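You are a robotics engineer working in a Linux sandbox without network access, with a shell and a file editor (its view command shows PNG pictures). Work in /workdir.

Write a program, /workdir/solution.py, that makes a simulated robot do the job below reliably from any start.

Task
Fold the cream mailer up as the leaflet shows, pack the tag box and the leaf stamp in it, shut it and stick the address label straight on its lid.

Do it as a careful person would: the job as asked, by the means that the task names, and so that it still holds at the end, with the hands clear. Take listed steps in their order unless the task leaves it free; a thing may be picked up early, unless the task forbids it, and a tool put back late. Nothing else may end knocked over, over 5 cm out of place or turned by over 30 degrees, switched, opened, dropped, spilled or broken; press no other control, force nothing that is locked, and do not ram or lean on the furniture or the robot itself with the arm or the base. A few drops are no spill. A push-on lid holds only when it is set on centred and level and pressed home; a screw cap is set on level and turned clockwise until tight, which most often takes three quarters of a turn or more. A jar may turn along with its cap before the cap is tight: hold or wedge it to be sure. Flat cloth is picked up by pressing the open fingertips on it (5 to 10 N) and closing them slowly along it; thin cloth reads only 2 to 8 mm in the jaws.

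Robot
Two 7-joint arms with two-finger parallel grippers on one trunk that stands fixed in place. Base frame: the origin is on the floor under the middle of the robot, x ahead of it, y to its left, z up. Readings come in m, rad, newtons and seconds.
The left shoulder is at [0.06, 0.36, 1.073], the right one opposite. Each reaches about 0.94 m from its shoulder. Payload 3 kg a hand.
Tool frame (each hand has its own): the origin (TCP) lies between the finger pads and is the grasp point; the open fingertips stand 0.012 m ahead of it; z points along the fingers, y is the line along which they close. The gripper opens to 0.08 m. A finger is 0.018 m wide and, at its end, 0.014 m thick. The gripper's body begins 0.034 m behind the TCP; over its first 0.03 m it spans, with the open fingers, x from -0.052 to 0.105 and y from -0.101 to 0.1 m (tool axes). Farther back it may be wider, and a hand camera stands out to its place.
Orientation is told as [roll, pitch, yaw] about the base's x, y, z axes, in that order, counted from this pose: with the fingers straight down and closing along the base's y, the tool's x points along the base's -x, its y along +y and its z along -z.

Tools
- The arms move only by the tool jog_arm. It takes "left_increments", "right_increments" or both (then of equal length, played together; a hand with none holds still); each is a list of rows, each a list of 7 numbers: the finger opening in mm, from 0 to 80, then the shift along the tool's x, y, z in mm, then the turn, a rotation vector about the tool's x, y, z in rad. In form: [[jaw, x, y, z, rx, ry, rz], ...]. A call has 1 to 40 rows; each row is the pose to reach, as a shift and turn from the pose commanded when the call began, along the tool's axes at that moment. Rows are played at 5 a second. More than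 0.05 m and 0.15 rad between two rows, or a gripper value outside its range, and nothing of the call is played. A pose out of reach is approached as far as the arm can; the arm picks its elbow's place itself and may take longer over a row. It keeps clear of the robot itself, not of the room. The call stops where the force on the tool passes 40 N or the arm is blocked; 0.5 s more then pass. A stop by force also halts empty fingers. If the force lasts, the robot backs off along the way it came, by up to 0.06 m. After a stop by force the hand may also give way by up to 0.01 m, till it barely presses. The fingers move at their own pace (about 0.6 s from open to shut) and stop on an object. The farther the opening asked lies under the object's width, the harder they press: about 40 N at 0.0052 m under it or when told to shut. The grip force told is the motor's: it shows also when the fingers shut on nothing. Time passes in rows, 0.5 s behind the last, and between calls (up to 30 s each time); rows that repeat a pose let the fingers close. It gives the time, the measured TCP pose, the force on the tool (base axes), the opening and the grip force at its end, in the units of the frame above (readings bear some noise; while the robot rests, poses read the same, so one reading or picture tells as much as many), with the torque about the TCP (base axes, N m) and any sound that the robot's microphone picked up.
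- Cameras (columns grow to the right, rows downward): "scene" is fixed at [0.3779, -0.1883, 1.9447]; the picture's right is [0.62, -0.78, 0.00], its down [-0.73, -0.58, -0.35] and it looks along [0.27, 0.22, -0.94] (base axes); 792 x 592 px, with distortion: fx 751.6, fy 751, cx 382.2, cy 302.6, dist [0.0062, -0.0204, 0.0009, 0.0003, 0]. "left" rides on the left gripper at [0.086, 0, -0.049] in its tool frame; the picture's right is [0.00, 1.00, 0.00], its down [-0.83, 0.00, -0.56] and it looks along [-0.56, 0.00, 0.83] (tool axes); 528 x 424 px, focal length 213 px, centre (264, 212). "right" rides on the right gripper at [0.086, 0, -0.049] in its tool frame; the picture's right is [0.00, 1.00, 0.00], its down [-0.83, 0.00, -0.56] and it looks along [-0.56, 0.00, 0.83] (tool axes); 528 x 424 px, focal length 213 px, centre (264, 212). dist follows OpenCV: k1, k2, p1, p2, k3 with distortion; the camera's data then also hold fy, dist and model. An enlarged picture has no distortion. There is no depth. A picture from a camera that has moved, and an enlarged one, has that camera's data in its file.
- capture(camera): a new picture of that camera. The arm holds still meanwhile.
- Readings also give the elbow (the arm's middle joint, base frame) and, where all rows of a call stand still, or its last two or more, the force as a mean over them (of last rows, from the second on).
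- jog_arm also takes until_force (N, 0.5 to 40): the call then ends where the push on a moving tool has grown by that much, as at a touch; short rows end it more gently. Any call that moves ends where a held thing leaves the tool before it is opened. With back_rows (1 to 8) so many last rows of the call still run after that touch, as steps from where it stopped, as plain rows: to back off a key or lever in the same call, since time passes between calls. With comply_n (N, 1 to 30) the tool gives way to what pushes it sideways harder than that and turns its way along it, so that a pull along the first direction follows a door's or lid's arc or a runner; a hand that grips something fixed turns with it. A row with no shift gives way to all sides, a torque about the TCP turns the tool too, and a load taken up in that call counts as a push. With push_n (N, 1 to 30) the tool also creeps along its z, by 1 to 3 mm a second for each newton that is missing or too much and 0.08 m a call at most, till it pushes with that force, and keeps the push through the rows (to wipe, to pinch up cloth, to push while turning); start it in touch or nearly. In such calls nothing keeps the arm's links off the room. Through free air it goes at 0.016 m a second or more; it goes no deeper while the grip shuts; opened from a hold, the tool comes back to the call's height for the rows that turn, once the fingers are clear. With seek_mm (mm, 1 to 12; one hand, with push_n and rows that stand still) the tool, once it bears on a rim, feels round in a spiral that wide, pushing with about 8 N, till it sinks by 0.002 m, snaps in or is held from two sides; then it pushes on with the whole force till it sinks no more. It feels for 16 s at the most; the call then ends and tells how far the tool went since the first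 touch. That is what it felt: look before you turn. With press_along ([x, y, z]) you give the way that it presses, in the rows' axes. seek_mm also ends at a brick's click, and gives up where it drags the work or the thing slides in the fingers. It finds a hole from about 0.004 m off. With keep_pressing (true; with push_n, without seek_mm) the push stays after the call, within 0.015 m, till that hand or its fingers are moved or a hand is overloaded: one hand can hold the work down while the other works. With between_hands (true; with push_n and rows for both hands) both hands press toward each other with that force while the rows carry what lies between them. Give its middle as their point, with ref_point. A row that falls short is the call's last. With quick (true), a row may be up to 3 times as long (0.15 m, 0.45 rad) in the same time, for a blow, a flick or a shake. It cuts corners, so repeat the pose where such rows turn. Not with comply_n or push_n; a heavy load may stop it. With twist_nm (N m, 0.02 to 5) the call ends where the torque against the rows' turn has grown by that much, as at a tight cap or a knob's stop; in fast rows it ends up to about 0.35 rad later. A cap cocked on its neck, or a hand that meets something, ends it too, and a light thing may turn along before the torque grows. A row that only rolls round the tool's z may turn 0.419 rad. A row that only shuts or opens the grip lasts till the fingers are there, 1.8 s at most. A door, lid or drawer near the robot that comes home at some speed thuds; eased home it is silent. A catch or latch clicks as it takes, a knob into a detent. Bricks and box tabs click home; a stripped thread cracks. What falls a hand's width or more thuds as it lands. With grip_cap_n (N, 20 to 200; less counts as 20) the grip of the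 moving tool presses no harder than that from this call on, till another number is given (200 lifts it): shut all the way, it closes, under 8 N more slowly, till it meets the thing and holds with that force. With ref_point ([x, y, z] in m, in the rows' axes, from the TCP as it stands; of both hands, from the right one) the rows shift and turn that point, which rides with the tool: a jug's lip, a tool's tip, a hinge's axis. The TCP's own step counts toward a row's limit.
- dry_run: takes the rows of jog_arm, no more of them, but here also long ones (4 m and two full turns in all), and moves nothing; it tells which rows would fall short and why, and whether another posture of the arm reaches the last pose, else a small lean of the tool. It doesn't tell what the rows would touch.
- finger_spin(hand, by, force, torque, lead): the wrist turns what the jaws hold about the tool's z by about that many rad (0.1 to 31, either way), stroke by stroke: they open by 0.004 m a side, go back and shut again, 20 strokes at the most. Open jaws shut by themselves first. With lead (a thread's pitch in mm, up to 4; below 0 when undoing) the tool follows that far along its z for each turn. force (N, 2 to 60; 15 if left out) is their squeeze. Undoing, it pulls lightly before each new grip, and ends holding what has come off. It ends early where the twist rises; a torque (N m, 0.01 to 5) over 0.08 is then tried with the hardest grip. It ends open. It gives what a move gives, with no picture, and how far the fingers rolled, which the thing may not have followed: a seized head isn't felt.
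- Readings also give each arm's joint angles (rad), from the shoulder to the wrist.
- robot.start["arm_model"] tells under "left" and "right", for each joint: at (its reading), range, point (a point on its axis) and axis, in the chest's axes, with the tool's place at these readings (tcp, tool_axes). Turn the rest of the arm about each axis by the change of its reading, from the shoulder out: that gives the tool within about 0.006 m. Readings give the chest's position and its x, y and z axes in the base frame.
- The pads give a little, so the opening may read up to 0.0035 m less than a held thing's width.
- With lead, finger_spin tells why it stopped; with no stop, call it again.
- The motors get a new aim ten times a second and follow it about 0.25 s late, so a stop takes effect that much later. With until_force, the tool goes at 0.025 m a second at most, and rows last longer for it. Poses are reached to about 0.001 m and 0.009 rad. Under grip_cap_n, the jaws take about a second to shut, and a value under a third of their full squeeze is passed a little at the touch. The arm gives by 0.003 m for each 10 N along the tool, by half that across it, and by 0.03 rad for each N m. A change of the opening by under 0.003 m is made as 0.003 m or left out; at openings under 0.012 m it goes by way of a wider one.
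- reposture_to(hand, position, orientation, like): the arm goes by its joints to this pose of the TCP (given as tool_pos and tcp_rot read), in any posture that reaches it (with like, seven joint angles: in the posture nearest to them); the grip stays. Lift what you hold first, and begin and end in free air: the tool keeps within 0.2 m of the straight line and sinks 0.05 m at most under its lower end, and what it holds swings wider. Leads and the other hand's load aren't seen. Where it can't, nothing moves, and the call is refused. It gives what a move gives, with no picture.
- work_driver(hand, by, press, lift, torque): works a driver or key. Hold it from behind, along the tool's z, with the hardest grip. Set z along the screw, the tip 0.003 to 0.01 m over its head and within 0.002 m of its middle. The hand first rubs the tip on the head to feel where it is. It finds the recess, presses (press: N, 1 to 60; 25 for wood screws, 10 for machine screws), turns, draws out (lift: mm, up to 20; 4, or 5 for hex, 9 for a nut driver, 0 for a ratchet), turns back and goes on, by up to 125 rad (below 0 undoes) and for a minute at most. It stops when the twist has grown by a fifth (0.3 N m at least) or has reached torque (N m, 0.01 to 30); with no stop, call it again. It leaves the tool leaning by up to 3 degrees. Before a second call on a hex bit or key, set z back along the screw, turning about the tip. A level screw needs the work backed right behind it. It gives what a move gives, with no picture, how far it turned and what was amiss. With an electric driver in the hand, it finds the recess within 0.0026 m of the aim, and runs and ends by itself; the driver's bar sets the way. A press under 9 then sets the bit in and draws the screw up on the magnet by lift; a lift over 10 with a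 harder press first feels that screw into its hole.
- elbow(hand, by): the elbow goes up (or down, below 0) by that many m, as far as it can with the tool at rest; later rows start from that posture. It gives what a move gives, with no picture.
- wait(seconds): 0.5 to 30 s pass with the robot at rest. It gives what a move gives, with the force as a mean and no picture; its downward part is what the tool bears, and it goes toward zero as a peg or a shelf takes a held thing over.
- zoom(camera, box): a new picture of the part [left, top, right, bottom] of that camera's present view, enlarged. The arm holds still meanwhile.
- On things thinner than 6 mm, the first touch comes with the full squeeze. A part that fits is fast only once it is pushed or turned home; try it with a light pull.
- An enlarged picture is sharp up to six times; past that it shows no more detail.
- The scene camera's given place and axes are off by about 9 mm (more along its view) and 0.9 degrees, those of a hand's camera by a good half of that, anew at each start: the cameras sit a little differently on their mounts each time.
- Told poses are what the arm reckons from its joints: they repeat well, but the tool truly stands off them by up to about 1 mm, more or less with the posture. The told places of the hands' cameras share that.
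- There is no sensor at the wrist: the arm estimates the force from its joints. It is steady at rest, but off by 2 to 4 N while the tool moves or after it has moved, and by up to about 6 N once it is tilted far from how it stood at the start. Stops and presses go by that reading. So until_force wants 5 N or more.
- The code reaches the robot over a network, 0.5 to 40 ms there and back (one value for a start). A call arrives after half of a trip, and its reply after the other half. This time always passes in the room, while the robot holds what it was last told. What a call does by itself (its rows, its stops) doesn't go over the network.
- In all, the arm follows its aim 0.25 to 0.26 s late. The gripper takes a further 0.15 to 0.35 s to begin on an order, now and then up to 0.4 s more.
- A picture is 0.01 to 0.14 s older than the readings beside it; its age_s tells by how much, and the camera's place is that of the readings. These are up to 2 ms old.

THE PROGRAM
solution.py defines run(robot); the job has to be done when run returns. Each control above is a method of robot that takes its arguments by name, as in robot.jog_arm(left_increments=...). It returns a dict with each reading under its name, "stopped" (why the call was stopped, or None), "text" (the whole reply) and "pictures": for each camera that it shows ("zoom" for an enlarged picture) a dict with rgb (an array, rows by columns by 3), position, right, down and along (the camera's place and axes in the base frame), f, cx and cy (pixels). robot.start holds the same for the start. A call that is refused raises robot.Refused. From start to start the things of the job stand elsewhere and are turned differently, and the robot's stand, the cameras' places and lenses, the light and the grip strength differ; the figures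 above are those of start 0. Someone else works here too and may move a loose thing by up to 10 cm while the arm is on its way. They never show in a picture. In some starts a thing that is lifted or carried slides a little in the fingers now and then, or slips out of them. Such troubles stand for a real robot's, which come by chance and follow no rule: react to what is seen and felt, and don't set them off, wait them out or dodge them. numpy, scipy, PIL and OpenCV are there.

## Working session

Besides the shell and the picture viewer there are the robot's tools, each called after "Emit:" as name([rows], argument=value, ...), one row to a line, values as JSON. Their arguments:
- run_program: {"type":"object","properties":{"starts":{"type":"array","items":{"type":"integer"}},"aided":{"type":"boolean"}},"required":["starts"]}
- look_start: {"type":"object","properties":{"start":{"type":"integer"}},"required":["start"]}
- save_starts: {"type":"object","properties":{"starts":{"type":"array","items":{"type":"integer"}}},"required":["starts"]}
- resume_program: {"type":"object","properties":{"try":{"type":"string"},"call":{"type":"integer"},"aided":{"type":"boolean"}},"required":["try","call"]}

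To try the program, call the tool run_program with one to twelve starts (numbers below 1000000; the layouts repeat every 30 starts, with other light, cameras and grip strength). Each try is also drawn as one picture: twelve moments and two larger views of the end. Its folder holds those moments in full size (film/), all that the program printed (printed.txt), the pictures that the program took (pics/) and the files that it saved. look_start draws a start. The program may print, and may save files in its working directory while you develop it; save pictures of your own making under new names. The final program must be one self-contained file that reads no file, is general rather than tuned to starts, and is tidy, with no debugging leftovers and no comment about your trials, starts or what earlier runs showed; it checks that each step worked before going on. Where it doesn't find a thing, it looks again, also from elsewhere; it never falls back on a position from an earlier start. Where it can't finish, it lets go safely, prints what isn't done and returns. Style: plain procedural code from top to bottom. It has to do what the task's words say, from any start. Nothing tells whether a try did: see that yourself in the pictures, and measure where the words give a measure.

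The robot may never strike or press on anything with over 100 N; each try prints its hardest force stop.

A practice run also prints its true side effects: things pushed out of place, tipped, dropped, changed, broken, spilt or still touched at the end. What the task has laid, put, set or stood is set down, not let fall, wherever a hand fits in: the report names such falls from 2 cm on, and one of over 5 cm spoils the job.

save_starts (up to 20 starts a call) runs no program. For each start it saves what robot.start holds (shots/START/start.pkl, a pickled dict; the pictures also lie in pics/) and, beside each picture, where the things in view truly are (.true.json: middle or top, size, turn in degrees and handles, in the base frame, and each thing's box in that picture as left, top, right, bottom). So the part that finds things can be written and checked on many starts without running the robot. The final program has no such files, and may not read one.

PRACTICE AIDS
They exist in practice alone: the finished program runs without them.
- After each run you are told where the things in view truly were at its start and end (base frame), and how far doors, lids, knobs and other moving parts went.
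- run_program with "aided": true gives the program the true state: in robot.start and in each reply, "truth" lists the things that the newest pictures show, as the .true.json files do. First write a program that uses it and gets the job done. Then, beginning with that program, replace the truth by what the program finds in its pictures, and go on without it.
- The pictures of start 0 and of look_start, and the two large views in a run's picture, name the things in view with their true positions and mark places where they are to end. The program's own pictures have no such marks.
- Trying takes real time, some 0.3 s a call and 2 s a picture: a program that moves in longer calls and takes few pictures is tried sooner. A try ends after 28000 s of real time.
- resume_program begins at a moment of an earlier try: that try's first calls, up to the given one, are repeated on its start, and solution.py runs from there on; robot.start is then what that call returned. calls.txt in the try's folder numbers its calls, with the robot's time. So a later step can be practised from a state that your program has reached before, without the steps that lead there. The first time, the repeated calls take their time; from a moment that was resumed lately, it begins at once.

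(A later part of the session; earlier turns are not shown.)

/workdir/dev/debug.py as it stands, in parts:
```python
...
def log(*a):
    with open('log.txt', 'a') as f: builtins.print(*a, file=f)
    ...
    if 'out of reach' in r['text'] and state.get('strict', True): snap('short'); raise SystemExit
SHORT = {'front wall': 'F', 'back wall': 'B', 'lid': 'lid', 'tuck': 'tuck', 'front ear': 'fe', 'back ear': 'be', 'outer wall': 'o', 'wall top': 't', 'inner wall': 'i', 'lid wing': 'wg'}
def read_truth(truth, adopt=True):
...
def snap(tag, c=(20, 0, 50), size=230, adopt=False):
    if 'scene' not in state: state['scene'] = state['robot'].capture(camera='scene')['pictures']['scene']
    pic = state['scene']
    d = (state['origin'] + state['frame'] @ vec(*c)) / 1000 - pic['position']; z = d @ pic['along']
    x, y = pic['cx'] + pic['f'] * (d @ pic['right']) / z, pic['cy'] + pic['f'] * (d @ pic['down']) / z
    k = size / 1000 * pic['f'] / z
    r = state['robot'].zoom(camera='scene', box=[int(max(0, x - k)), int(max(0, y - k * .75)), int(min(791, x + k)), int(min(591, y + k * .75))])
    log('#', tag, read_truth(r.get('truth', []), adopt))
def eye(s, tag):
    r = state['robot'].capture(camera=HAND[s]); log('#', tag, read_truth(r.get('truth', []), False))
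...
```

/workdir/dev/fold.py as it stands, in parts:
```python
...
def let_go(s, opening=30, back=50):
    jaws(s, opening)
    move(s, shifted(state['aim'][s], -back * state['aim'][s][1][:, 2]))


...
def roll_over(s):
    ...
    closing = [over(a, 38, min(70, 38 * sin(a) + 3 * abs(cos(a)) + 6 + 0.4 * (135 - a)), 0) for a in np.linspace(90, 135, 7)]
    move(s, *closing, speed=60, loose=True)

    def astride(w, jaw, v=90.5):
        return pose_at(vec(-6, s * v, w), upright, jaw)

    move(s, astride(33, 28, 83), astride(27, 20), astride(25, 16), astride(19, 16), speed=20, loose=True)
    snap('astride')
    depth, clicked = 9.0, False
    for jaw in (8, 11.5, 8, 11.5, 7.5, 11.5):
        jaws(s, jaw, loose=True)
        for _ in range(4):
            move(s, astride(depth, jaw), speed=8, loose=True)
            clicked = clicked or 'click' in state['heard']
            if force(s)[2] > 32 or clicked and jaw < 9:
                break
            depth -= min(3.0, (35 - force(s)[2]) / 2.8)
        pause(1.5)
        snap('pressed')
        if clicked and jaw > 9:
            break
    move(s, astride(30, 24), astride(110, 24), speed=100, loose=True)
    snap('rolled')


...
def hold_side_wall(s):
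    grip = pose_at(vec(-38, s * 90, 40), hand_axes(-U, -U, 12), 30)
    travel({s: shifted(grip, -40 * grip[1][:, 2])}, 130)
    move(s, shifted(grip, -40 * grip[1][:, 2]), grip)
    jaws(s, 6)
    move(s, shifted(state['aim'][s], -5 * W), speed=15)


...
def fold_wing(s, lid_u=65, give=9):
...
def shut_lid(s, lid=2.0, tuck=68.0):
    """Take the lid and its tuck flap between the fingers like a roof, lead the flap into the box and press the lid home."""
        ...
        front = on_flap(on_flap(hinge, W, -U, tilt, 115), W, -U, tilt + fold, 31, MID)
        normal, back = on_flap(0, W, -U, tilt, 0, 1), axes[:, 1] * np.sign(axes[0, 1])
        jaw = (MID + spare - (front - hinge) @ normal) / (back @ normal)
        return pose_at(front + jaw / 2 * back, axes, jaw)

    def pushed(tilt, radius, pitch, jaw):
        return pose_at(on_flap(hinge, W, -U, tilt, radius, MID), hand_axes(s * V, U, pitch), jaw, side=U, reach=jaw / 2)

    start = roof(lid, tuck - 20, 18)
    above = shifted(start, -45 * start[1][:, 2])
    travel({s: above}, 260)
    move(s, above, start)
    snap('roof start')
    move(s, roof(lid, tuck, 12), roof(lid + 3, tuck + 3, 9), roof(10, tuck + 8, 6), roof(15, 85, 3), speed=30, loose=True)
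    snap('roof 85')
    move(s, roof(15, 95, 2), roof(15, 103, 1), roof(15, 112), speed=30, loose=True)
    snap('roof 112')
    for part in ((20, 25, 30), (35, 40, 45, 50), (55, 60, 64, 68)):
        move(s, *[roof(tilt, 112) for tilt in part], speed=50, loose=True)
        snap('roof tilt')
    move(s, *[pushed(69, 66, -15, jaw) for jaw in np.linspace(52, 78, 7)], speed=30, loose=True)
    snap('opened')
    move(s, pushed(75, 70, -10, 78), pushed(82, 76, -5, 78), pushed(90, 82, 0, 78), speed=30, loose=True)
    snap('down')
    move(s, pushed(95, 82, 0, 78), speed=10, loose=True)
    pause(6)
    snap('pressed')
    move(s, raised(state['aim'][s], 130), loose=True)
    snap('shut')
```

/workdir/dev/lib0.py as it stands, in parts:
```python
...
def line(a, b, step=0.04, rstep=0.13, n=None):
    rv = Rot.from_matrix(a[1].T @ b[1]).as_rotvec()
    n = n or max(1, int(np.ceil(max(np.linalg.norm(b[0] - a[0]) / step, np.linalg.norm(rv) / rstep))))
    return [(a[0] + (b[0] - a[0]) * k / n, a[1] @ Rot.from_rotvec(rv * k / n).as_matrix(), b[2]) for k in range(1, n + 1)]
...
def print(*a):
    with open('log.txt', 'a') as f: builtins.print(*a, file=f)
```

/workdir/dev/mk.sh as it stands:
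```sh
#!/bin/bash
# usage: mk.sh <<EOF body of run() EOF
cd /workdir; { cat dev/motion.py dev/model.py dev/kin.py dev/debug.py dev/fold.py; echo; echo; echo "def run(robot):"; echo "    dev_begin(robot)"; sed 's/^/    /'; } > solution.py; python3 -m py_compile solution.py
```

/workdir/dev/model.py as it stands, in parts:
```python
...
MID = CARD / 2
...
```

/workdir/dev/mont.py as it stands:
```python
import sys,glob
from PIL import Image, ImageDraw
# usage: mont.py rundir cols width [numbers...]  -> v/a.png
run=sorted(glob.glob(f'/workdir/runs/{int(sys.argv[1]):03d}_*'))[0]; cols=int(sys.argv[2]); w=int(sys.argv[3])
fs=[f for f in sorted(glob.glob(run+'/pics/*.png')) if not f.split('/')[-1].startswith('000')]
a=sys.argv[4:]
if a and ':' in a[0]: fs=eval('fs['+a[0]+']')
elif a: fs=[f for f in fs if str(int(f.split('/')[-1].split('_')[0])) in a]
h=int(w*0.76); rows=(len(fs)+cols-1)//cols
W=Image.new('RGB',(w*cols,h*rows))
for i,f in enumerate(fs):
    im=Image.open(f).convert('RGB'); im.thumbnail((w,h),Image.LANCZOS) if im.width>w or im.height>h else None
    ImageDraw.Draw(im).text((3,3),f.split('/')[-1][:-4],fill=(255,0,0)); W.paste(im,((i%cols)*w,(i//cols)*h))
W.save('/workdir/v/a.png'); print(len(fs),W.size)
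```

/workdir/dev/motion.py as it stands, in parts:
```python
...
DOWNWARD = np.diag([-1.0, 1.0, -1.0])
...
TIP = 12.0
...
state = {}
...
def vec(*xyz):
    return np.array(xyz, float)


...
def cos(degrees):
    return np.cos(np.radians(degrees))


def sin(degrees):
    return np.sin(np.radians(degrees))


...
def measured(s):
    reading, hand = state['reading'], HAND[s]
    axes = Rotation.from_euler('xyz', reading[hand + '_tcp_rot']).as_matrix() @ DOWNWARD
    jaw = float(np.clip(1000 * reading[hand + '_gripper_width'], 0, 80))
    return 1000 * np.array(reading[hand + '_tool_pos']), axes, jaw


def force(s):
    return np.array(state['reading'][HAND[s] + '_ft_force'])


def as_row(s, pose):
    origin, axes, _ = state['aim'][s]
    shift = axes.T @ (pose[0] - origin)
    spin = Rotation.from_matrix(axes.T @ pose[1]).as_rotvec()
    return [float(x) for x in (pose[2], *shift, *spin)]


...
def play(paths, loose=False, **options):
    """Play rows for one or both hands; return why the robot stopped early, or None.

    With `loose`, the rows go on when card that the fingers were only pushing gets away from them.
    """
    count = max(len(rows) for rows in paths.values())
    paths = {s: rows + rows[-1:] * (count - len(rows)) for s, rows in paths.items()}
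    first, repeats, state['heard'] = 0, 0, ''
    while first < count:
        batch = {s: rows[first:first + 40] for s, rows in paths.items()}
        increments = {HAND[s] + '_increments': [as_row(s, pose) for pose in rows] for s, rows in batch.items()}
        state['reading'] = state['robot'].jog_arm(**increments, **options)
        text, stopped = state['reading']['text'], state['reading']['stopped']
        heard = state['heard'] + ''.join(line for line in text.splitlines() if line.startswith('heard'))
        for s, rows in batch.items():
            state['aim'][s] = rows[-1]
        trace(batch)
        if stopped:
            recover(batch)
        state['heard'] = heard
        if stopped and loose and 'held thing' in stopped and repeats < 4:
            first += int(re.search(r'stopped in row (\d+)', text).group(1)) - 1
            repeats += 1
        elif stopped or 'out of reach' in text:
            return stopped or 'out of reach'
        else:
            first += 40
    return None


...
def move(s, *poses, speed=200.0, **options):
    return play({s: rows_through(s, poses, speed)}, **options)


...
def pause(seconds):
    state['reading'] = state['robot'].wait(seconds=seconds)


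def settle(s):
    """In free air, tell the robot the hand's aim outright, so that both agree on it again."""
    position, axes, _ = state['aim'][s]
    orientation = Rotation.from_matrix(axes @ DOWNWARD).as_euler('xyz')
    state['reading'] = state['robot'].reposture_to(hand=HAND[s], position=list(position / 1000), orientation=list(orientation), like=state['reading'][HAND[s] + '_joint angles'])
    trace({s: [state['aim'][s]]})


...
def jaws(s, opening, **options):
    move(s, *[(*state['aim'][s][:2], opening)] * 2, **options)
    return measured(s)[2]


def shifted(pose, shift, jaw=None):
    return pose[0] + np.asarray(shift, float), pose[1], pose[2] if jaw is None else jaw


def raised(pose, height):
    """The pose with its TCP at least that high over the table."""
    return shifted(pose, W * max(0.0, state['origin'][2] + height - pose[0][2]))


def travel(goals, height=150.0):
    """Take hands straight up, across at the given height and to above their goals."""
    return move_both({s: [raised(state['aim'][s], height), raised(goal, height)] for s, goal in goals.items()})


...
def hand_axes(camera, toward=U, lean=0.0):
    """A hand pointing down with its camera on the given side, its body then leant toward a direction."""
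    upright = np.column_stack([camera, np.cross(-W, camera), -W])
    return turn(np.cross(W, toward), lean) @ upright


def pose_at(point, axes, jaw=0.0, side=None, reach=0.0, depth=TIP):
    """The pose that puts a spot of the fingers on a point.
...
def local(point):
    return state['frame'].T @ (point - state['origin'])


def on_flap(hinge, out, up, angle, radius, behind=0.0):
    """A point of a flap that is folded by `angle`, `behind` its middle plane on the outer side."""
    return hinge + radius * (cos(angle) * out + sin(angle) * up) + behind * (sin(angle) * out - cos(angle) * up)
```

```bash
cd /workdir; cut -c1-170 $(ls -d runs/*|tail -1)/log.txt | sed -E 's/ (Lbe|Lfe|Rbe|Rfe)=(89|90|91)//g; s/ Li=9[012] Lo=90 Lt=8[89]//'
```

```text
# begin d[0. 0.] dyaw 0.0 z1 tilt 0 B=86 F=88 lid=4
  t309 L[ -5  92 110] j40.6 (rF[ 3  2 22])
  t310 L[ -5  92 110] j40.6 (rF[ 3  2 22])
  t313 L[-59  89 111] j30.4 (rF[ 3  1 22])
  t314 L[-59  63  52] j30.4 (rF[ 3  2 22])
  t315 L[-59  63  53] j2.8 (rF[ 3  1 22])
  t316 L[-59  63  51] e[1.  0.5 3.6] F[-1  0 10] j2.8 (rF[ 3  1 22])
  t318 R[ 62 -87 157] j39.7 (lF[-1  0 10])
  t319 R[  59 -139  203] e[-2.4  0.5 -0.2] j39.7 (lF[-1  2  9])
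# swapped d[0. 0.] dyaw 0.0 z1 tilt 0 B=87 F=90
  t323 R[  -8 -203  162] e[-1.9  1.8  1. ] j69.8 (lF[-1  1 10])
  t324 R[  -6 -205  161] j69.8 (lF[-2  0 11])
  t325 R[  -6 -178   46] F[3 3 2] j69.8 (lF[-2  0 11])
  t327 R[  -6 -178   46] F[2 3 2] j2.5 (lF[-1  0 10])
# inner gripped d[0. 0.] dyaw -0.2 z1 tilt 0 F=90 Ri=54 Ro=4 Rt=6
  t331 R[ -5 -75 111] j2.5 (lF[ 0  0 11]) GAP12
# chain up d[0. 0.] dyaw -0.1 z2 tilt 1 F=90 Ri=22 Ro=90
  t337 R[ -6 -73 112] j60.5 (lF[ 0  0 10]) GAP12
  t339 R[  -6 -214  101] F[2 1 3] j70.4 (lF[ 0 -1 10])
# behind d[0. 0.] dyaw -0.5 z1 tilt 0 B=87 F=90 Ri=41 Ro=49 Rt=2
  t342 R[ -6 -87  75] j70.4 (lF[ 0  0 11])
# a90 d[0. 0.] dyaw -0.5 z1 tilt 0 F=90 Ri=85 Ro=90 Rt=12
  t344 R[ -5 -79  47] j35.0 (lF[ 0  0 10])
  t347 R[ -6 -88  34] e[-0.1  2.8  3.2] F[3 3 1] j15.8 stopped in row 8 (right hand): the held thing left the tool; the commanded pose is now the measured one
  t348 L[-59  62  50] e[ 0.7 -0.5  3.3] F[ 1 -2  9] j2.8
  t349 R[ -6 -88  34] e[0.3 2.4 2.6] F[2 5 4] j15.5 (lF[ 1 -2  9])
# astride d[-1. -1.] dyaw -0.5 z0 tilt 0 B=87 F=90 Ri=128 Ro=90 Rt=43
  t350 R[ -6 -90  32] e[0.1 0.6 1.2] F[3 2 3] j10.9 (lF[ 1 -2  9])
  t352 R[ -5 -91  31] e[ 0.7 -0.1  9.8] F[-4 -5 23] j9.6 (lF[ 2 -2  8])
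  t353 R[ -5 -91  31] e[ 0.9 -0.1 12.6] F[-6 -6 28] j9.3 (lF[ 2 -2  8])
  t354 R[ -5 -91  30] e[ 1.1 -0.2 14.6] F[-5 -6 32] j9.6 (lF[ 2 -2  8])
# pressed d[-1. -1.] dyaw -0.2 z0 tilt 0 B=89 F=90 Ri=99 Ro=90 Rt=81
  t358 R[ -5 -91  29] e[ 1.2 -0.3 13.5] j12.4 (lF[ 0 -1  9])
  t359 R[ -5 -91  29] e[ 1.2 -0.3 13.5] j12.4 (lF[ 0 -1  9])
  t360 R[ -5 -89  28] e[ 1.4  1.6 15.2] F[-7 -7 33] j12.4 (lF[0 0 8])
# pressed d[-1. -1.] dyaw -0.1 z0 tilt 0 B=89 F=90 Ri=91 Ro=90 Rt=90
  t363 R[ -4 -89  28] e[ 1.6  1.2 15.1] F[-6 -6 32] j10.5 (lF[0 0 8])
  t364 R[ -4 -89  28] e[ 1.6  1.2 15.1] F[-6 -6 32] j10.5 (lF[0 0 8])
# pressed d[0. 0.] dyaw -0.1 z0 tilt 0 B=89 F=90 Ri=90 Ro=90 Rt=90
  t368 R[ -4 -90  28] e[ 2.1  0.8 15.5] j12.7 (lF[-1  0 10])
  t368 R[ -4 -90  28] e[ 2.1  0.7 15.5] j12.7 (lF[-1  0 10])
  t369 R[ -4 -88  28] e[ 2.3  2.3 18.1] F[-5 -7 37] j12.7 (lF[0 0 8])
# pressed d[0. 0.] dyaw 0.2 z0 tilt 0 B=89 F=90 Ri=90 Ro=90 Rt=90
  t372 R[ -3 -89  28] e[ 3.3  1.6 18.4] j9.6 stopped in row 1 (right hand): force 42 N
  t374 L[-59  63  51] e[1.1 0.9 3.4] F[ 2  0 11] j2.8
  t377 R[ -3 -88  28] e[ 3.5  2.3 18.2] F[2 1 5] j9.6 stopped in row 12 (right hand): force 41 N
  t378 L[-59  63  51] e[1.  1.1 3.4] F[ 1  4 11] j2.8 (rF[ 2 -1  6])
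  t381 R[ -2 -88  28] e[ 4.1  2.5 21.3] F[ 1 -1  8] j9.6 stopped in row 13 (right hand): force 41 N
  t382 L[-59  64  50] e[1.4 1.8 3.3] F[ 1  4 11] j2.8 (rF[ 1 -1  7])
  t384 R[ -1 -87  28] e[ 4.6  3.3 24.1] F[1 1 6] j9.6 stopped in row 12 (right hand): force 40 N
  t385 L[-58  65  50] e[1.6 2.1 3.2] F[ 0  4 11] j2.8 (rF[ 0 -1  8])
  t388 R[ -1 -87  28] e[ 5.4  3.4 27.1] F[1 1 7] j9.6 stopped in row 13 (right hand): force 41 N
  t389 L[-58  64  50] e[1.5 2.1 3.2] F[ 3  5 11] j2.8 (rF[0 0 8])
# pressed d[1.9 3.1] dyaw 0.8 z0 tilt 0 B=90 F=89 Ri=90 Ro=90 Rt=90
  t392 R[ -1 -87  28] F[1 0 8] j12.4 (lF[ 2  4 11])
  t396 R[  0 -86  28] e[ 6.2  4.9 30.2] ea1.4 F[ 1 -2  8] j12.7 stopped in row 13 (right hand): force 41 N
  t396 L[-59  64  51] e[1.4 1.9 3.4] F[ 0  3 11] j2.8 (rF[ 1 -2  9])
  t399 R[  1 -85  28] e[ 7.2  5.3 33.4] ea1.6 F[ 0 -1  9] j12.7 stopped in row 12 (right hand): force 40 N
  t400 L[-59  64  50] e[1.4 2.1 3.3] F[ 0  6 10] j2.8 (rF[ 0 -2 10])
  t403 R[  1 -85  28] e[ 7.5  5.3 36.4] ea1.2 F[ 0 -2  8] j12.7 stopped in row 12 (right hand): force 40 N
  t404 L[-58  65  50] e[1.5 2.2 3.3] F[-2  6 10] j2.8 (rF[-1 -3 11])
  t407 R[  3 -85  28] e[ 8.6  5.7 39.5] F[ 1 -3 11] j10.9 stopped in row 11 (right hand): force 40 N
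  t408 L[-58  65  50] e[1.7 2.6 3.2] F[ 1 10 11] j2.8 (rF[ 1 -4 11])
# pressed d[2.9 4.1] dyaw 1.1 z0 tilt 0 B=90 F=89 Ri=90 Ro=90 Rt=89
  t411 R[ -6 -91 120] e[-0.4 -0.9 -1.6] j23.9 (lF[ 1  1 10])
# rolled d[ 0. -1.] dyaw 0.2 z1 tilt 1 F=90 Ri=90 Ro=90 Rt=89
  t414 L[-60  62  51] e[ 0.3 -0.5  3.4] j25.7
  t415 L[-62  93  98] e[-1.6 -0.7 -0.6] j25.7
  t416 L[-31 232 142] j25.7
# box d[-1. -1.] dyaw -0.2 z0 tilt 0 B=90 F=90 Lo=90 Lt=88 Ri=90 Ro=90 Rt=89
  t418 R[ -51 -425  178] e[-0.7 -1.  -1.7] j60.1
# items d[0. 0.] dyaw 0.2 z0 tilt 0
  t420 R[ -57 -376  128] e[-0.6 -0.6 -1.5] j71.9
  t421 R[ -58 -375   52] j71.9
  t422 R[ -58 -376   27] e[-0.6 -0.3 -1.7] j71.9
  t424 R[ -58 -376   27] e[-0.7 -0.3 -1.7] j46.2
  t428 R[  2  27 129] j46.2
  t429 R[ 2 27 45] j46.2
  t430 R[ 2 28 30] j46.2
  t431 R[ 2 28 30] j53.0
  t432 R[  2  27 129] e[-0.4 -1.2 -0.8] j53.0
  t436 R[ -46 -476  129] e[-1.7 -1.5 -1. ] j69.1
  t437 R[ -46 -475   54] e[-1.5 -0.2 -1.3] j69.1
  t438 R[ -45 -475   28] e[-1.2 -0.3 -1.9] j69.1
  t440 R[ -45 -475   28] e[-1.1 -0.3 -1.9] j44.0
  t444 R[  1 -31 129] j44.0
  t445 R[  2 -31  45] j44.0
  t446 R[  2 -30  32] e[-0.1 -0.1  1.6] F[-2 -2 12] j44.0
  t447 R[  2 -30  32] e[-0.5  0.1  1.6] F[0 1 8] j51.2
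  t448 R[  2 -31 129] F[2 3 3] j51.2
# packed d[-0.  1.] dyaw 0.2 z0 tilt 0 B=90 F=90 Li=91 Lt=88 Ri=90 Ro=90 Rt=89
  t452 R[  -1 -199  197] j64.2
# PACKED d[-0.  1.] dyaw -0.0 z0 tilt 0 Ri=90 Ro=90 Rt=89
  t454 R[ 61 -87 158] e[ 0.  -1.4 -0.4] j64.2
  t456 R[ 61 -87 158] e[ 0.  -1.4 -0.3] j2.8
  t457 R[ 61 -88 158] e[ 0.3 -1.6  7.6] F[-2  3 19] j2.8
  t460 L[ 87  23 259] e[-2.  -1.8 -0.9] (rF[ 0  3 18])
  t461 L[ 88  24 225] e[-1.8 -1.5 -0.1] (rF[ 0  3 18])
  t465 L[ 23  23 175] e[-1.4 -2.1  3.8] F[ 1  0 13] (rF[-1  5 17]) GAP9
# tuck down d[-6.7 -7.3] dyaw 6.1 z3 tilt 2 B=90 Ri=90 Ro=90 Rt=89 Rwg=6 lid=4 tuck flap=128
  t476 L[ 30  24 260] e[-1.9 -1.4 -0.1] (rF[ 1  5 17]) GAP9
# tuck set d[-0.9 -2. ] dyaw 2.2 z1 tilt 0 B=90 F=90 Li=91 Lt=88 Ri=90 Ro=90 Rt=89 Rwg=2 tuck flap=76
  t479 L[ -2 194 250] e[-1.6 -1.7 -0.2] (rF[-2  3 19])
  t481 L[ 98 129 125] (rF[-1  2 18])
  t483 L[ 49 128 120] (rF[-3  0 19])
# wing 40 d[-5.8 -6.2] dyaw 5.8 z1 tilt 0 Lwg=12 Ri=90 Ro=90 Rt=89 Rwg=6 tuck flap=76
  t485 L[ 20  99 121] e[-0.6  1.4 -0.1] F[ 2  4 -1] (rF[-3 -2 19])
# wing 90 d[-21.2 -22.8] dyaw 18.0 z2 tilt 1 B=90 Lwg=8 Ri=90 Ro=90 Rt=89 Rwg=20 tuck flap=76
  t487 L[ 27  73 120] e[-1.4 12.8 -0.7] ea1.5 F[-15  33  -2] (rF[ 12 -26  15])
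# wing flat d[-14.4 -43.6] dyaw 21.2 z3 tilt 2 B=90 Lwg=7 Ri=90 Ro=90 Rt=89 Rwg=26 lid=2 tuck flap=76
  t500 L[ 34 153 121] e[-1.3 -1.7 -0.1] (rF[ 3  0 18])
# wing set d[-3.7 -8.1] dyaw 6.8 z1 tilt 0 Ri=90 Ro=90 Rt=89 Rwg=8 tuck flap=76
  t503 L[-39 169 141] j30.1 (rF[ 4 -1 18])
  t505 R[ 63 -89 157] e[ 2.  -2.8  7. ] j39.7
  t507 R[  60 -138  196] j39.7
# swap d[ 0.2 -4. ] dyaw 3.7 z0 tilt 0 F=90 Ri=90 Ro=90 Rt=89 Rwg=9 tuck flap=76
  t508 L[-51  89 129] e[-1.7 -1.4 -0.7] j30.1
  t509 L[-41  88  51] e[-0.7 -1.6 -0.4] j30.1
  t510 L[-42  89  51] j9.6
  t511 L[-42  89  51] e[-1.2 -1.4  4.3] F[-2  1 16] j9.6
  t513 R[  -1 -201  166] (lF[-2  1 16])
  t515 R[ 102 -131  124] e[-0.7 -1.1 -1.5] (lF[-2  2 16])
  t517 R[  47 -130  120] e[-0.5 -2.5 -0.5] F[ 6 -1 -1] (lF[-2  3 16])
# wing 40 d[ 0.9 -2. ] dyaw 0.0 z1 tilt 1 B=91 F=90 Ri=90 Ro=90 Rt=89 Rwg=29 lid=5
  t519 R[ 24 -99 120] e[-0.8 -1.9 -0.5] (lF[-3  3 16])
# wing 90 d[-0.1 -2. ] dyaw -0.6 z2 tilt 1 F=90 Ri=90 Ro=90 Rt=89 Rwg=88 lid=2 tuck flap=76
  t521 R[ 39 -63 120] e[-1.2 -2.1 -1.2] (lF[-3  2 17])
# wing flat d[ 1. -1.] dyaw 0.3 z1 tilt 1 B=89 F=90 Ri=91 Ro=90 Rt=89 Rwg=162 lid=-3 tuck flap=76
  t534 R[  36 -155  120] (lF[-1  2 15])
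# wing set d[ 2.  -1.1] dyaw 0.3 z1 tilt 0 B=89 F=90 Ri=91 Ro=90 Rt=89 Rwg=95
  t536 L[-41  89  51] e[-0.5 -1.4  4. ] j26.4
  t537 L[-52  89  95] j26.4
  t538 R[  -1 -285  170] e[-0.6 -1.2 -1.4]
  t541 L[-61 169 212] e[-1.3 -0.5 -0.1]
# WINGS d[ 2.  -1.1] dyaw 0.3 z0 tilt 0 Li=92 Lo=90 Lt=87 Ro=90 Rt=89 Rwg=95 tuck flap=76
```

```bash
cd /workdir; tail -3 runs/049_start2/calls.txt; sed -i "s/'tuck': 'tuck', /'tuck flap': 'tuck', /" dev/debug.py; python3 - <<'E'
s=open('dev/motion.py').read()
s=s.replace("""    state['reading'] = state['robot'].wait(seconds=seconds)
""","""    state['reading'] = state['robot'].wait(seconds=seconds)
    state['heard'] = sounds()
""")
s=s.replace("""heard = state['heard'] + ''.join(line for line in text.splitlines() if line.startswith('heard'))""","""heard = state['heard'] + sounds()""")
s=s.replace("""def as_row(""","""def sounds():
    return ''.join(line for line in state['reading']['text'].splitlines() if line.startswith('heard'))


def as_row(""")
open('dev/motion.py','w').write(s)
s=open('dev/fold.py').read()
a=s.index("    depth, clicked = 9.0, False"); b=s.index("    move(s, astride(30, 24), astride(110, 24)")
s=s[:a]+'''    depth, clicked = 9.0, False
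    for jaw in (8, 11.5, 7.5, 11.5, 8.5, 11.5):
        jaws(s, jaw, loose=True)
        for _ in range(4):
            stopped = move(s, astride(depth, jaw), astride(depth, jaw), speed=8, loose=True)
            clicked = clicked or 'click' in state['heard']
            if stopped or force(s)[2] > 31 or clicked and jaw < 9:
                break
            depth -= min(3.0, (34 - force(s)[2]) / 2.6)
        depth += 3 * bool(stopped)
        pause(2)
        clicked = clicked or 'click' in state['heard']
        snap('pressed')
        if clicked and jaw > 9:
            break
'''+s[b:]
open('dev/fold.py','w').write(s)
E
dev/mk.sh <<'E'
move(1, pose_at(vec(-20,200,160), hand_axes(V,V,60))); settle(1); settle(-1)
hold_side_wall(-1)
fold_wing(1, 61)
let_go(-1,26,50)
move(-1, pose_at(vec(-40,-280,160), hand_axes(-U)))
move(1, pose_at(vec(-60,170,200), hand_axes(V)))
eye(1,'look'); snap('WINGS', adopt=True)
shut_lid(1, state['true_angles']['lid'], state['true_angles']['tuck'])
move(1, pose_at(vec(0,250,200), hand_axes(V))); pause(5)
snap('end'); eye(1,'look')
move(-1, (vec(500,-285,900), DOWNWARD, 60.0)); eye(-1,'label')
robot.zoom(camera='right', box=[150,60,380,240])
move(-1, (vec(570,-400,830), hand_axes(-V,-V,45), 60.0)); eye(-1,'label')
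log(state['true']['address label'])
E
```

```text
323 538.5 s jog_arm
324 541.4 s jog_arm
325 541.4 s zoom
```

Emit:
resume_program(try="049_start2", call=325, aided=true)

```text
start 2: the program ran to its end; ended at 619 s after 56 calls; force stops 9, the hardest at 42 N; side effects: none; picture: runs/050_start2/film.png
truly, at the start (base frame, m): cream mailer middle [0.508, 0.133, 0.741], turned -90.0 degrees; tag box middle [0.445, -0.241, 0.757], turned 5.0 degrees; cream mailer inside top [0.512, 0.133, 0.743], turned -90.0 degrees; leaf stamp middle [0.454, -0.341, 0.758], turned -81.0 degrees; address label middle [0.58, -0.279, 0.824], turned -85.0 degrees; label feeder middle [0.63, -0.275, 0.786], turned -85.0 degrees; brown project board middle [0.544, -0.283, 0.744], turned -85.0 degrees; cream mailer right outer wall middle [0.508, 0.01, 0.741], turned to -0.0 degrees (shut 90.0, open 0.0); cream mailer back wall middle [0.597, 0.132, 0.741], turned to -0.0 degrees (shut 90.0, open 0.0); cream mailer front wall middle [0.42, 0.133, 0.741], turned to 0.0 degrees (shut 90.0, open 0.0); cream mailer right wall top middle [0.508, -0.023, 0.741], turned to 0.0 degrees (shut 90.0, open 0.0); cream mailer right back ear middle [0.595, 0.016, 0.741], turned to 0.0 degrees (shut 90.0, open 0.0); cream mailer right front ear middle [0.421, 0.017, 0.741], turned to -0.0 degrees (shut 90.0, open 0.0); cream mailer right inner wall middle [0.508, -0.055, 0.741], turned to 0.0 degrees (shut 90.0, open 0.0); cream mailer left outer wall middle [0.509, 0.256, 0.741], turned to -0.0 degrees (shut 90.0, open 0.0); cream mailer lid middle [0.684, 0.132, 0.741], turned to -0.0 degrees (shut 90.0, open 0.0)
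truly, at the end (base frame, m): address label middle [0.58, -0.279, 0.824], turned -85.0 degrees; brown project board middle [0.544, -0.283, 0.744], turned -85.0 degrees; label feeder middle [0.63, -0.275, 0.786], turned -85.0 degrees; cream mailer left lid wing middle [0.487, 0.209, 0.817], turned to 93.0 degrees (shut 90.0, open 0.0); cream mailer left wall top middle [0.49, 0.218, 0.801], turned to 86.7 degrees (shut 90.0, open 0.0); felt pad middle [0.527, 0.513, 0.764], turned -90.0 degrees; cream mailer left outer wall middle [0.49, 0.221, 0.771], turned to 89.5 degrees (shut 90.0, open 0.0); red leaf blotter middle [0.625, 0.513, 0.764], turned -90.0 degrees; cream mailer lid middle [0.502, 0.128, 0.834], turned to 53.1 degrees (shut 90.0, open 0.0); cream mailer tuck flap middle [0.432, 0.127, 0.855], turned to 62.4 degrees (shut 90.0, open 0.0); green leaf blotter middle [0.723, 0.513, 0.764], turned -90.0 degrees; cream mailer front wall middle [0.433, 0.127, 0.771], turned to 91.0 degrees (shut 90.0, open 0.0); cream mailer right lid wing middle [0.49, 0.048, 0.817], turned to 94.9 degrees (shut 90.0, open 0.0); cream mailer right outer wall middle [0.493, 0.034, 0.771], turned to 89.5 degrees (shut 90.0, open 0.0); press base middle [0.635, 0.725, 0.781], turned -90.0 degrees; teal project board middle [0.625, 0.725, 0.75], turned -90.0 degrees
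truly, parts that move: cream mailer right outer wall turns from 90 (shut) to 0 (open) degrees: -0 at the start, -0 to 90.5 on the way, 89.5 at the end; cream mailer back wall turns from 90 (shut) to 0 (open) degrees: -0 at the start, -0 to 91.3 on the way, 91.3 at the end; cream mailer front wall turns from 90 (shut) to 0 (open) degrees: 0 at the start, 0 to 91.3 on the way, 91 at the end; cream mailer right wall top turns from 90 (shut) to 0 (open) degrees: 0 at the start, 0 to 88.5 on the way, 87.1 at the end; cream mailer right back ear turns from 90 (shut) to 0 (open) degrees: 0 at the start, 0 to 90.2 on the way, 89.5 at the end; cream mailer right front ear turns from 90 (shut) to 0 (open) degrees: -0 at the start, -0 to 90.2 on the way, 89.5 at the end; cream mailer right inner wall turns from 90 (shut) to 0 (open) degrees: 0 at the start, 0 to 92.2 on the way, 92.2 at the end; cream mailer left outer wall turns from 90 (shut) to 0 (open) degrees: -0 at the start, -0 to 90.4 on the way, 89.5 at the end
```

```bash
cd /workdir; cat > dev/lg.sh <<'E'
#!/bin/bash
# show the newest run's log, shortened
cd /workdir; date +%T; d=${1:-$(ls -d runs/*|tail -1)}; echo $d; cut -c1-230 $d/log.txt | sed -E 's/ (Lbe|Lfe|Rbe|Rfe)=(89|90|91)//g; s/ [LR][iot]=(8[789]|9[012])//g' | cut -c1-170
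E
chmod +x dev/lg.sh; dev/lg.sh
```

```text
18:24:30
runs/050_start2
# begin d[0. 0.] dyaw 0.0 z0 tilt 0 Rwg=95 tuck=76
  t544 L[-20 210 165]
  t544 L[-20 211 165]
  t545 R[  -4 -284  170]
  t548 R[-49 -90 130] j30.1
  t549 R[-41 -90  51] j30.1
  t551 R[-40 -89  52] j9.6
  t552 R[-40 -90  51] e[0.3 0.3 4.4] F[ 0  0 10] j9.6
  t554 L[ 98 129 126] (rF[0 0 9])
  t556 L[ 44 130 121] e[0.4 2.1 0.4] (rF[0 0 9])
# wing 40 d[0. 1.] dyaw 0.3 z1 tilt 0 F=90 Lwg=30 Rwg=95
  t558 L[ 20  97 121] (rF[ 0 -1  9])
# wing 90 d[0. 0.] dyaw 0.0 z2 tilt 1 F=90 Lwg=90 Rwg=95
  t560 L[ 36  61 121] (rF[ 0  0 10])
# wing flat d[ 1. -0.] dyaw -0.8 z2 tilt 1 F=90 Lwg=159 lid=-2 tuck=76
  t573 L[ 33 154 121] (rF[2 0 9])
# wing set d[ 2.  -0.1] dyaw -0.6 z0 tilt 0 F=90 Lwg=93 Rwg=95
  t575 R[-39 -90  51] e[1.3 0.4 4.3] j26.4
  t576 R[-50 -90  96] j26.4
  t577 R[ -40 -280  172]
  t580 L[-61 170 212]
# look d[ 2.  -0.1] dyaw -0.8 z0 tilt 0 Lwg=93 Rwg=95 tuck=76
# WINGS d[ 2.  -0.1] dyaw -0.8 z0 tilt 0 Lwg=93 Rwg=95 tuck=76
  t583 L[101   0 261] j61.4
  t586 L[ 69   0 181] j61.4
# roof start d[0. 0.] dyaw 0.0 z0 tilt 0 B=90 Lwg=93 Rwg=95 tuck=76
  t588 L[ 30   0 159] F[ 3 -1  3] j58.6
# roof 85 d[-3.   0.1] dyaw 0.0 z0 tilt 0 B=91 F=90 Lwg=93 Rwg=95 lid=7 tuck=93
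  t590 L[ 34   0 148] F[0 1 5] j51.2
# roof 112 d[-7.   0.1] dyaw 0.0 z0 tilt 0 B=91 F=90 Lwg=93 Rwg=95 lid=6 tuck=118
  t591 L[ 12  -1 139] e[ 0.6 -1.2  1.2] F[ 3 -1  3] j51.2
# roof tilt d[-9.   0.2] dyaw 0.0 z0 tilt 0 B=91 F=90 Lwg=93 Rwg=95 lid=17 tuck=122
  t592 L[-12  -1 118] e[-0.1 -1.1  1.9] F[2 0 6] j51.5
# roof tilt d[-11.    0.2] dyaw 0.0 z0 tilt 0 B=91 F=90 Lwg=93 Rwg=95 lid=38 tuck=126
  t594 L[-26  -1  92] e[-0.7 -0.7  1.6] F[-1 -1  8] j51.5
# roof tilt d[-11.    0.2] dyaw 0.0 z0 tilt 0 B=91 F=90 Lwg=93 Rwg=95 lid=59 tuck=128
  t596 L[-40   0  88] e[ 1.1 -0.3  1.5] F[ 2 -1  4] j76.0
# opened d[-15.    0.3] dyaw 0.0 z0 tilt 0 B=91 F=90 Lwg=93 Rwg=95 lid=59 tuck=103
  t598 L[-58  -1  76] e[ 1.6 -0.7  2.7] F[ 4  1 10] j78.7
# down d[-27.   -0.5] dyaw 0.0 z0 tilt 0 B=91 F=91 Lwg=93 Rwg=95 lid=85 tuck=60
  t599 L[-59  -1  75] e[ 1.2 -0.7  8.1] ea1.8 F[ 0  3 22] j78.4
# pressed d[-27.   -0.5] dyaw 0.0 z0 tilt 0 B=91 F=91 Lwg=93 Rwg=95 lid=86 tuck=48
  t607 L[-60   0 130] j78.4
# shut d[-29.    0.5] dyaw 0.0 z0 tilt 0 B=91 F=91 Lwg=93 Rwg=95 lid=53 tuck=62
  t609 L[  0 250 212]
# end d[-29.    0.5] dyaw -0.1 z0 tilt 0 Lwg=93 Rwg=95
# look d[-29.    0.5] dyaw -0.1 z0 tilt 0 Lwg=93 Rwg=95
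  t616 R[ -27 -413  160] j60.5
# label  B=91 F=91 Lwg=93 lid=53 tuck=62
  t619 R[  40 -529   90] j60.5
# label  B=91 F=91 Lwg=93 Rwg=95 lid=53 tuck=62
{'name': 'address label', 'centre': [0.58, -0.279, 0.824], 'size': [0.084, 0.066, 0.0], 'yaw': -85.0, 'tilt': 0, 'foot_top_z': [0.824, 0.825]}
```

```bash
cd /workdir; python3 dev/mont.py 50 2 640 "-4:"; ls runs/050_start2/pics | tail -12
```

```text
4 (1280, 972)
424_zoom.json
424_zoom.png
427_zoom.json
427_zoom.png
428_left.json
428_left.png
430_right.json
430_right.png
431_zoom.json
431_zoom.png
433_right.json
433_right.png
```

View /workdir/v/a.png

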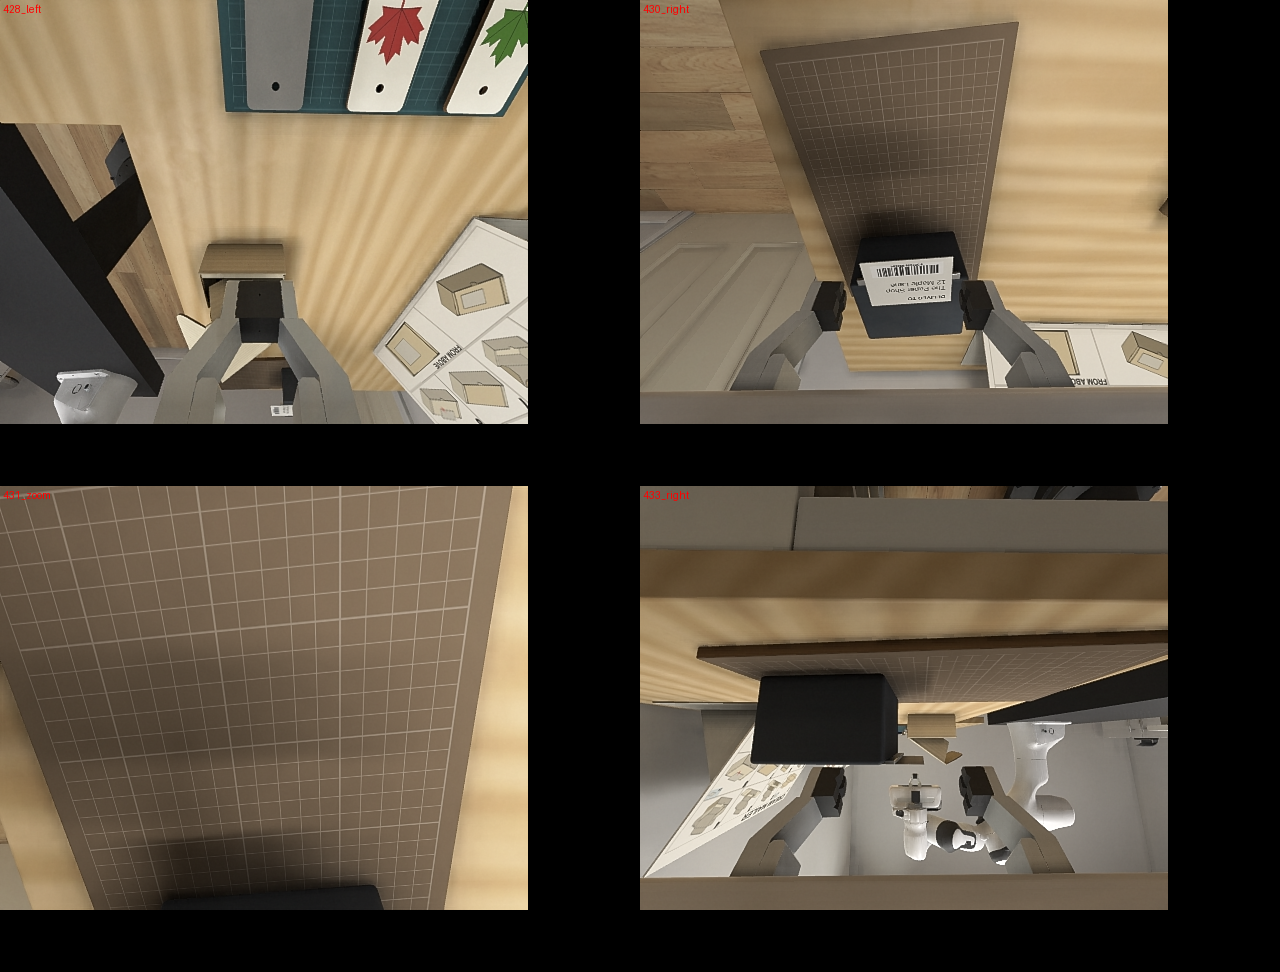

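```bash
cd /workdir; python3 - <<'E'
from PIL import Image
a=Image.open('runs/050_start2/pics/430_right.png').crop((195,220,345,345)).rotate(180).resize((600,500),Image.LANCZOS)
b=Image.open('runs/050_start2/pics/433_right.png').crop((190,215,340,340)).rotate(180).resize((600,500),Image.LANCZOS)
W=Image.new('RGB',(1200,500)); W.paste(a,(0,0)); W.paste(b,(600,0)); W.save('v/a.png')
E
```

```text
(no output)
```

View /workdir/v/a.png

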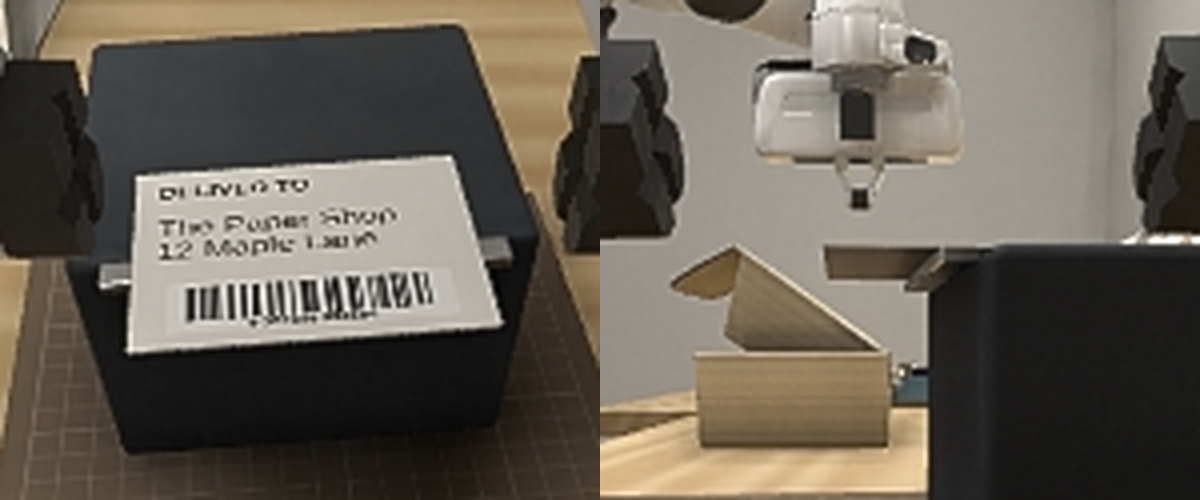

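```bash
cd /workdir; python3 - <<'E'
s=open('dev/fold.py').read()
a=s.index("    for part in ((20, 25, 30)"); b=s.index("    pause(6)\n    snap('pressed')\n    move(s, raised(state['aim'][s], 130), loose=True)")
s=s[:a]+'''    move(s, *[roof(tilt, 112) for tilt in range(20, 73, 4)], speed=70, loose=True)
    snap('roof tilt')
    move(s, pushed(-1, 78, -15, 53), pushed(-2, 75, -10, 56), pushed(-3, 72, -5, 62), speed=15, loose=True)
    snap('mid')
    move(s, pushed(-3, 70, -3, 70), pushed(-3, 68, -1, 79), pushed(-3, 68, -1, 79), speed=15, loose=True)
    snap('opened')
    move(s, pushed(-4, 62, 0, 79), pushed(-4, 54, 0, 79), speed=10, loose=True)
'''+s[b:]
a=s.index("    def pushed(tilt, radius"); b=s.index("    start = roof(lid, tuck - 20")
s=s[:a]+'''    def pushed(u, w, pitch, jaw):
        return pose_at(vec(u, 0, w), hand_axes(s * V, U, pitch), jaw, side=U, reach=jaw / 2)

'''+s[b:]
s+='''

def pick_label(centre, heading, lean=67):
    """Pinch the corner of the label that overhangs the feeder and peel it off."""
    deep, left = vec(cos(heading), sin(heading), 0), vec(-sin(heading), cos(heading), 0)
    axes = hand_axes(-deep, -left, lean)
    grip = centre - 28 * deep - 28 * left - TIP * axes[:, 2], axes, 26.0
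    away = shifted(grip, -40 * left + 12 * W)
    travel({-1: away}, 170)
    move(-1, away, shifted(grip, -18 * left + 3 * W), speed=120)
    move(-1, grip, speed=40)
    label_snap('at label')
    jaws(-1, 0)
    label_snap('pinched')
    move(-1, shifted(state['aim'][-1], 15 * W), speed=20, loose=True)
    label_snap('15 up')
    move(-1, shifted(state['aim'][-1], 35 * W - 15 * deep), speed=30, loose=True)
    label_snap('50 up')
'''
open('dev/fold.py','w').write(s)
s=open('dev/debug.py').read()
s=s.replace("def eye(s, tag):",'''def label_snap(tag):
    snap(tag, local(measured(-1)[0]) + vec(20, 30, 0), 110); eye(-1, ''); x = state['true']['address label']; log('   label', local(1000 * vec(*x['centre'])), {k: v for k, v in x.items() if k not in ('name', 'centre', 'box')})
def eye(s, tag):''')
open('dev/debug.py','w').write(s)
E
python3 - <<'E'
exec(open('/workdir/dev/off.py').read())
s=1; hinge=vec(61,0,60.35)
def roof(tilt, fold, spare=0.0):
        axes = hand_axes(s * V, U, min(45, 53 - tilt))
        front = on_flap(on_flap(hinge, W, -U, tilt, 115), W, -U, tilt + fold, 31, MID)
        normal, back = on_flap(0, W, -U, tilt, 0, 1), axes[:, 1] * np.sign(axes[0, 1])
        jaw = (MID + spare - (front - hinge) @ normal) / (back @ normal)
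        return front, front+jaw*back, jaw
print(roof(72,112), roof(68,112))
E
dev/mk.sh <<'E'
move(1, pose_at(vec(-20,200,160), hand_axes(V,V,60))); settle(1); settle(-1)
hold_side_wall(-1)
fold_wing(1, 61)
let_go(-1,26,50)
move(-1, pose_at(vec(-40,-280,160), hand_axes(-U)))
move(1, pose_at(vec(-60,170,200), hand_axes(V)))
eye(1,'look'); snap('WINGS', adopt=True)
shut_lid(1, state['true_angles']['lid'], state['true_angles']['tuck'])
move(1, pose_at(vec(0,250,200), hand_axes(V))); pause(5)
snap('end', adopt=True)
pick_label(vec(580,-279,824.5), 5)
E
```

```text
(array([-47.6,   0. ,  64.9]), array([ 0.5,  0. , 81.4]), np.float64(50.8435602561407)) (array([-47. ,   0. ,  72.4]), array([ 2.1,  0. , 85.6]), np.float64(50.843560256140734))
```

Emit:
resume_program(try="049_start2", call=325, aided=true)

```text
start 2: the program ran to its end; ended at 622 s after 60 calls; force stops 0; side effects: order label is still touched; picture: runs/051_start2/film.png
truly, at the start (base frame, m): cream mailer middle [0.508, 0.133, 0.741], turned -90.0 degrees; tag box middle [0.445, -0.241, 0.757], turned 5.0 degrees; cream mailer inside top [0.512, 0.133, 0.743], turned -90.0 degrees; leaf stamp middle [0.454, -0.341, 0.758], turned -81.0 degrees; address label middle [0.58, -0.279, 0.824], turned -85.0 degrees; label feeder middle [0.63, -0.275, 0.786], turned -85.0 degrees; brown project board middle [0.544, -0.283, 0.744], turned -85.0 degrees; cream mailer right outer wall middle [0.508, 0.01, 0.741], turned to -0.0 degrees (shut 90.0, open 0.0); cream mailer back wall middle [0.597, 0.132, 0.741], turned to -0.0 degrees (shut 90.0, open 0.0); cream mailer front wall middle [0.42, 0.133, 0.741], turned to 0.0 degrees (shut 90.0, open 0.0); cream mailer right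 wall top middle [0.508, -0.023, 0.741], turned to 0.0 degrees (shut 90.0, open 0.0); cream mailer right back ear middle [0.595, 0.016, 0.741], turned to 0.0 degrees (shut 90.0, open 0.0); cream mailer right front ear middle [0.421, 0.017, 0.741], turned to -0.0 degrees (shut 90.0, open 0.0); cream mailer right inner wall middle [0.508, -0.055, 0.741], turned to 0.0 degrees (shut 90.0, open 0.0); cream mailer left outer wall middle [0.509, 0.256, 0.741], turned to -0.0 degrees (shut 90.0, open 0.0); cream mailer lid middle [0.684, 0.132, 0.741], turned to -0.0 degrees (shut 90.0, open 0.0)
truly, at the end (base frame, m): cream mailer middle [0.505, 0.128, 0.741], turned -89.0 degrees; tag box middle [0.504, 0.153, 0.751], turned 2.0 degrees; cream mailer inside top [0.509, 0.128, 0.743], turned -89.0 degrees; leaf stamp middle [0.509, 0.095, 0.752], turned -88.0 degrees; address label middle [0.565, -0.285, 0.859], turned -84.0 degrees; label feeder middle [0.63, -0.275, 0.786], turned -85.0 degrees; brown project board middle [0.544, -0.283, 0.744], turned -85.0 degrees; cream mailer left wall top middle [0.503, 0.218, 0.801], turned to 86.7 degrees (shut 90.0, open 0.0); felt pad middle [0.527, 0.513, 0.764], turned -90.0 degrees; cream mailer left outer wall middle [0.503, 0.221, 0.771], turned to 89.5 degrees (shut 90.0, open 0.0); cream mailer left inner wall middle [0.503, 0.214, 0.772], turned to 92.6 degrees (shut 90.0, open 0.0); cream mailer left lid wing middle [0.504, 0.209, 0.777], turned to 92.5 degrees (shut 90.0, open 0.0); red leaf blotter middle [0.625, 0.513, 0.764], turned -90.0 degrees; cream mailer lid middle [0.505, 0.128, 0.798], turned to 91.3 degrees (shut 90.0, open 0.0); cream mailer back wall middle [0.563, 0.129, 0.771], turned to 90.9 degrees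 (shut 90.0, open 0.0); green leaf blotter middle [0.723, 0.513, 0.764], turned -90.0 degrees
truly, parts that move: cream mailer right outer wall turns from 90 (shut) to 0 (open) degrees: -0 at the start, -0 to 90.4 on the way, 89.5 at the end; cream mailer back wall turns from 90 (shut) to 0 (open) degrees: -0 at the start, -0 to 91.3 on the way, 90.9 at the end; cream mailer front wall turns from 90 (shut) to 0 (open) degrees: 0 at the start, 0 to 90.1 on the way, 89.3 at the end; cream mailer right wall top turns from 90 (shut) to 0 (open) degrees: 0 at the start, 0 to 88.7 on the way, 87.1 at the end; cream mailer right back ear turns from 90 (shut) to 0 (open) degrees: 0 at the start, 0 to 90 on the way, 89.5 at the end; cream mailer right front ear turns from 90 (shut) to 0 (open) degrees: -0 at the start, -0 to -0 on the way, -0 at the end; cream mailer right inner wall turns from 90 (shut) to 0 (open) degrees: 0 at the start, 0 to 92.2 on the way, 92.2 at the end; cream mailer left outer wall turns from 90 (shut) to 0 (open) degrees: -0 at the start, -0 to 89.5 on the way, 89.5 at the end
```

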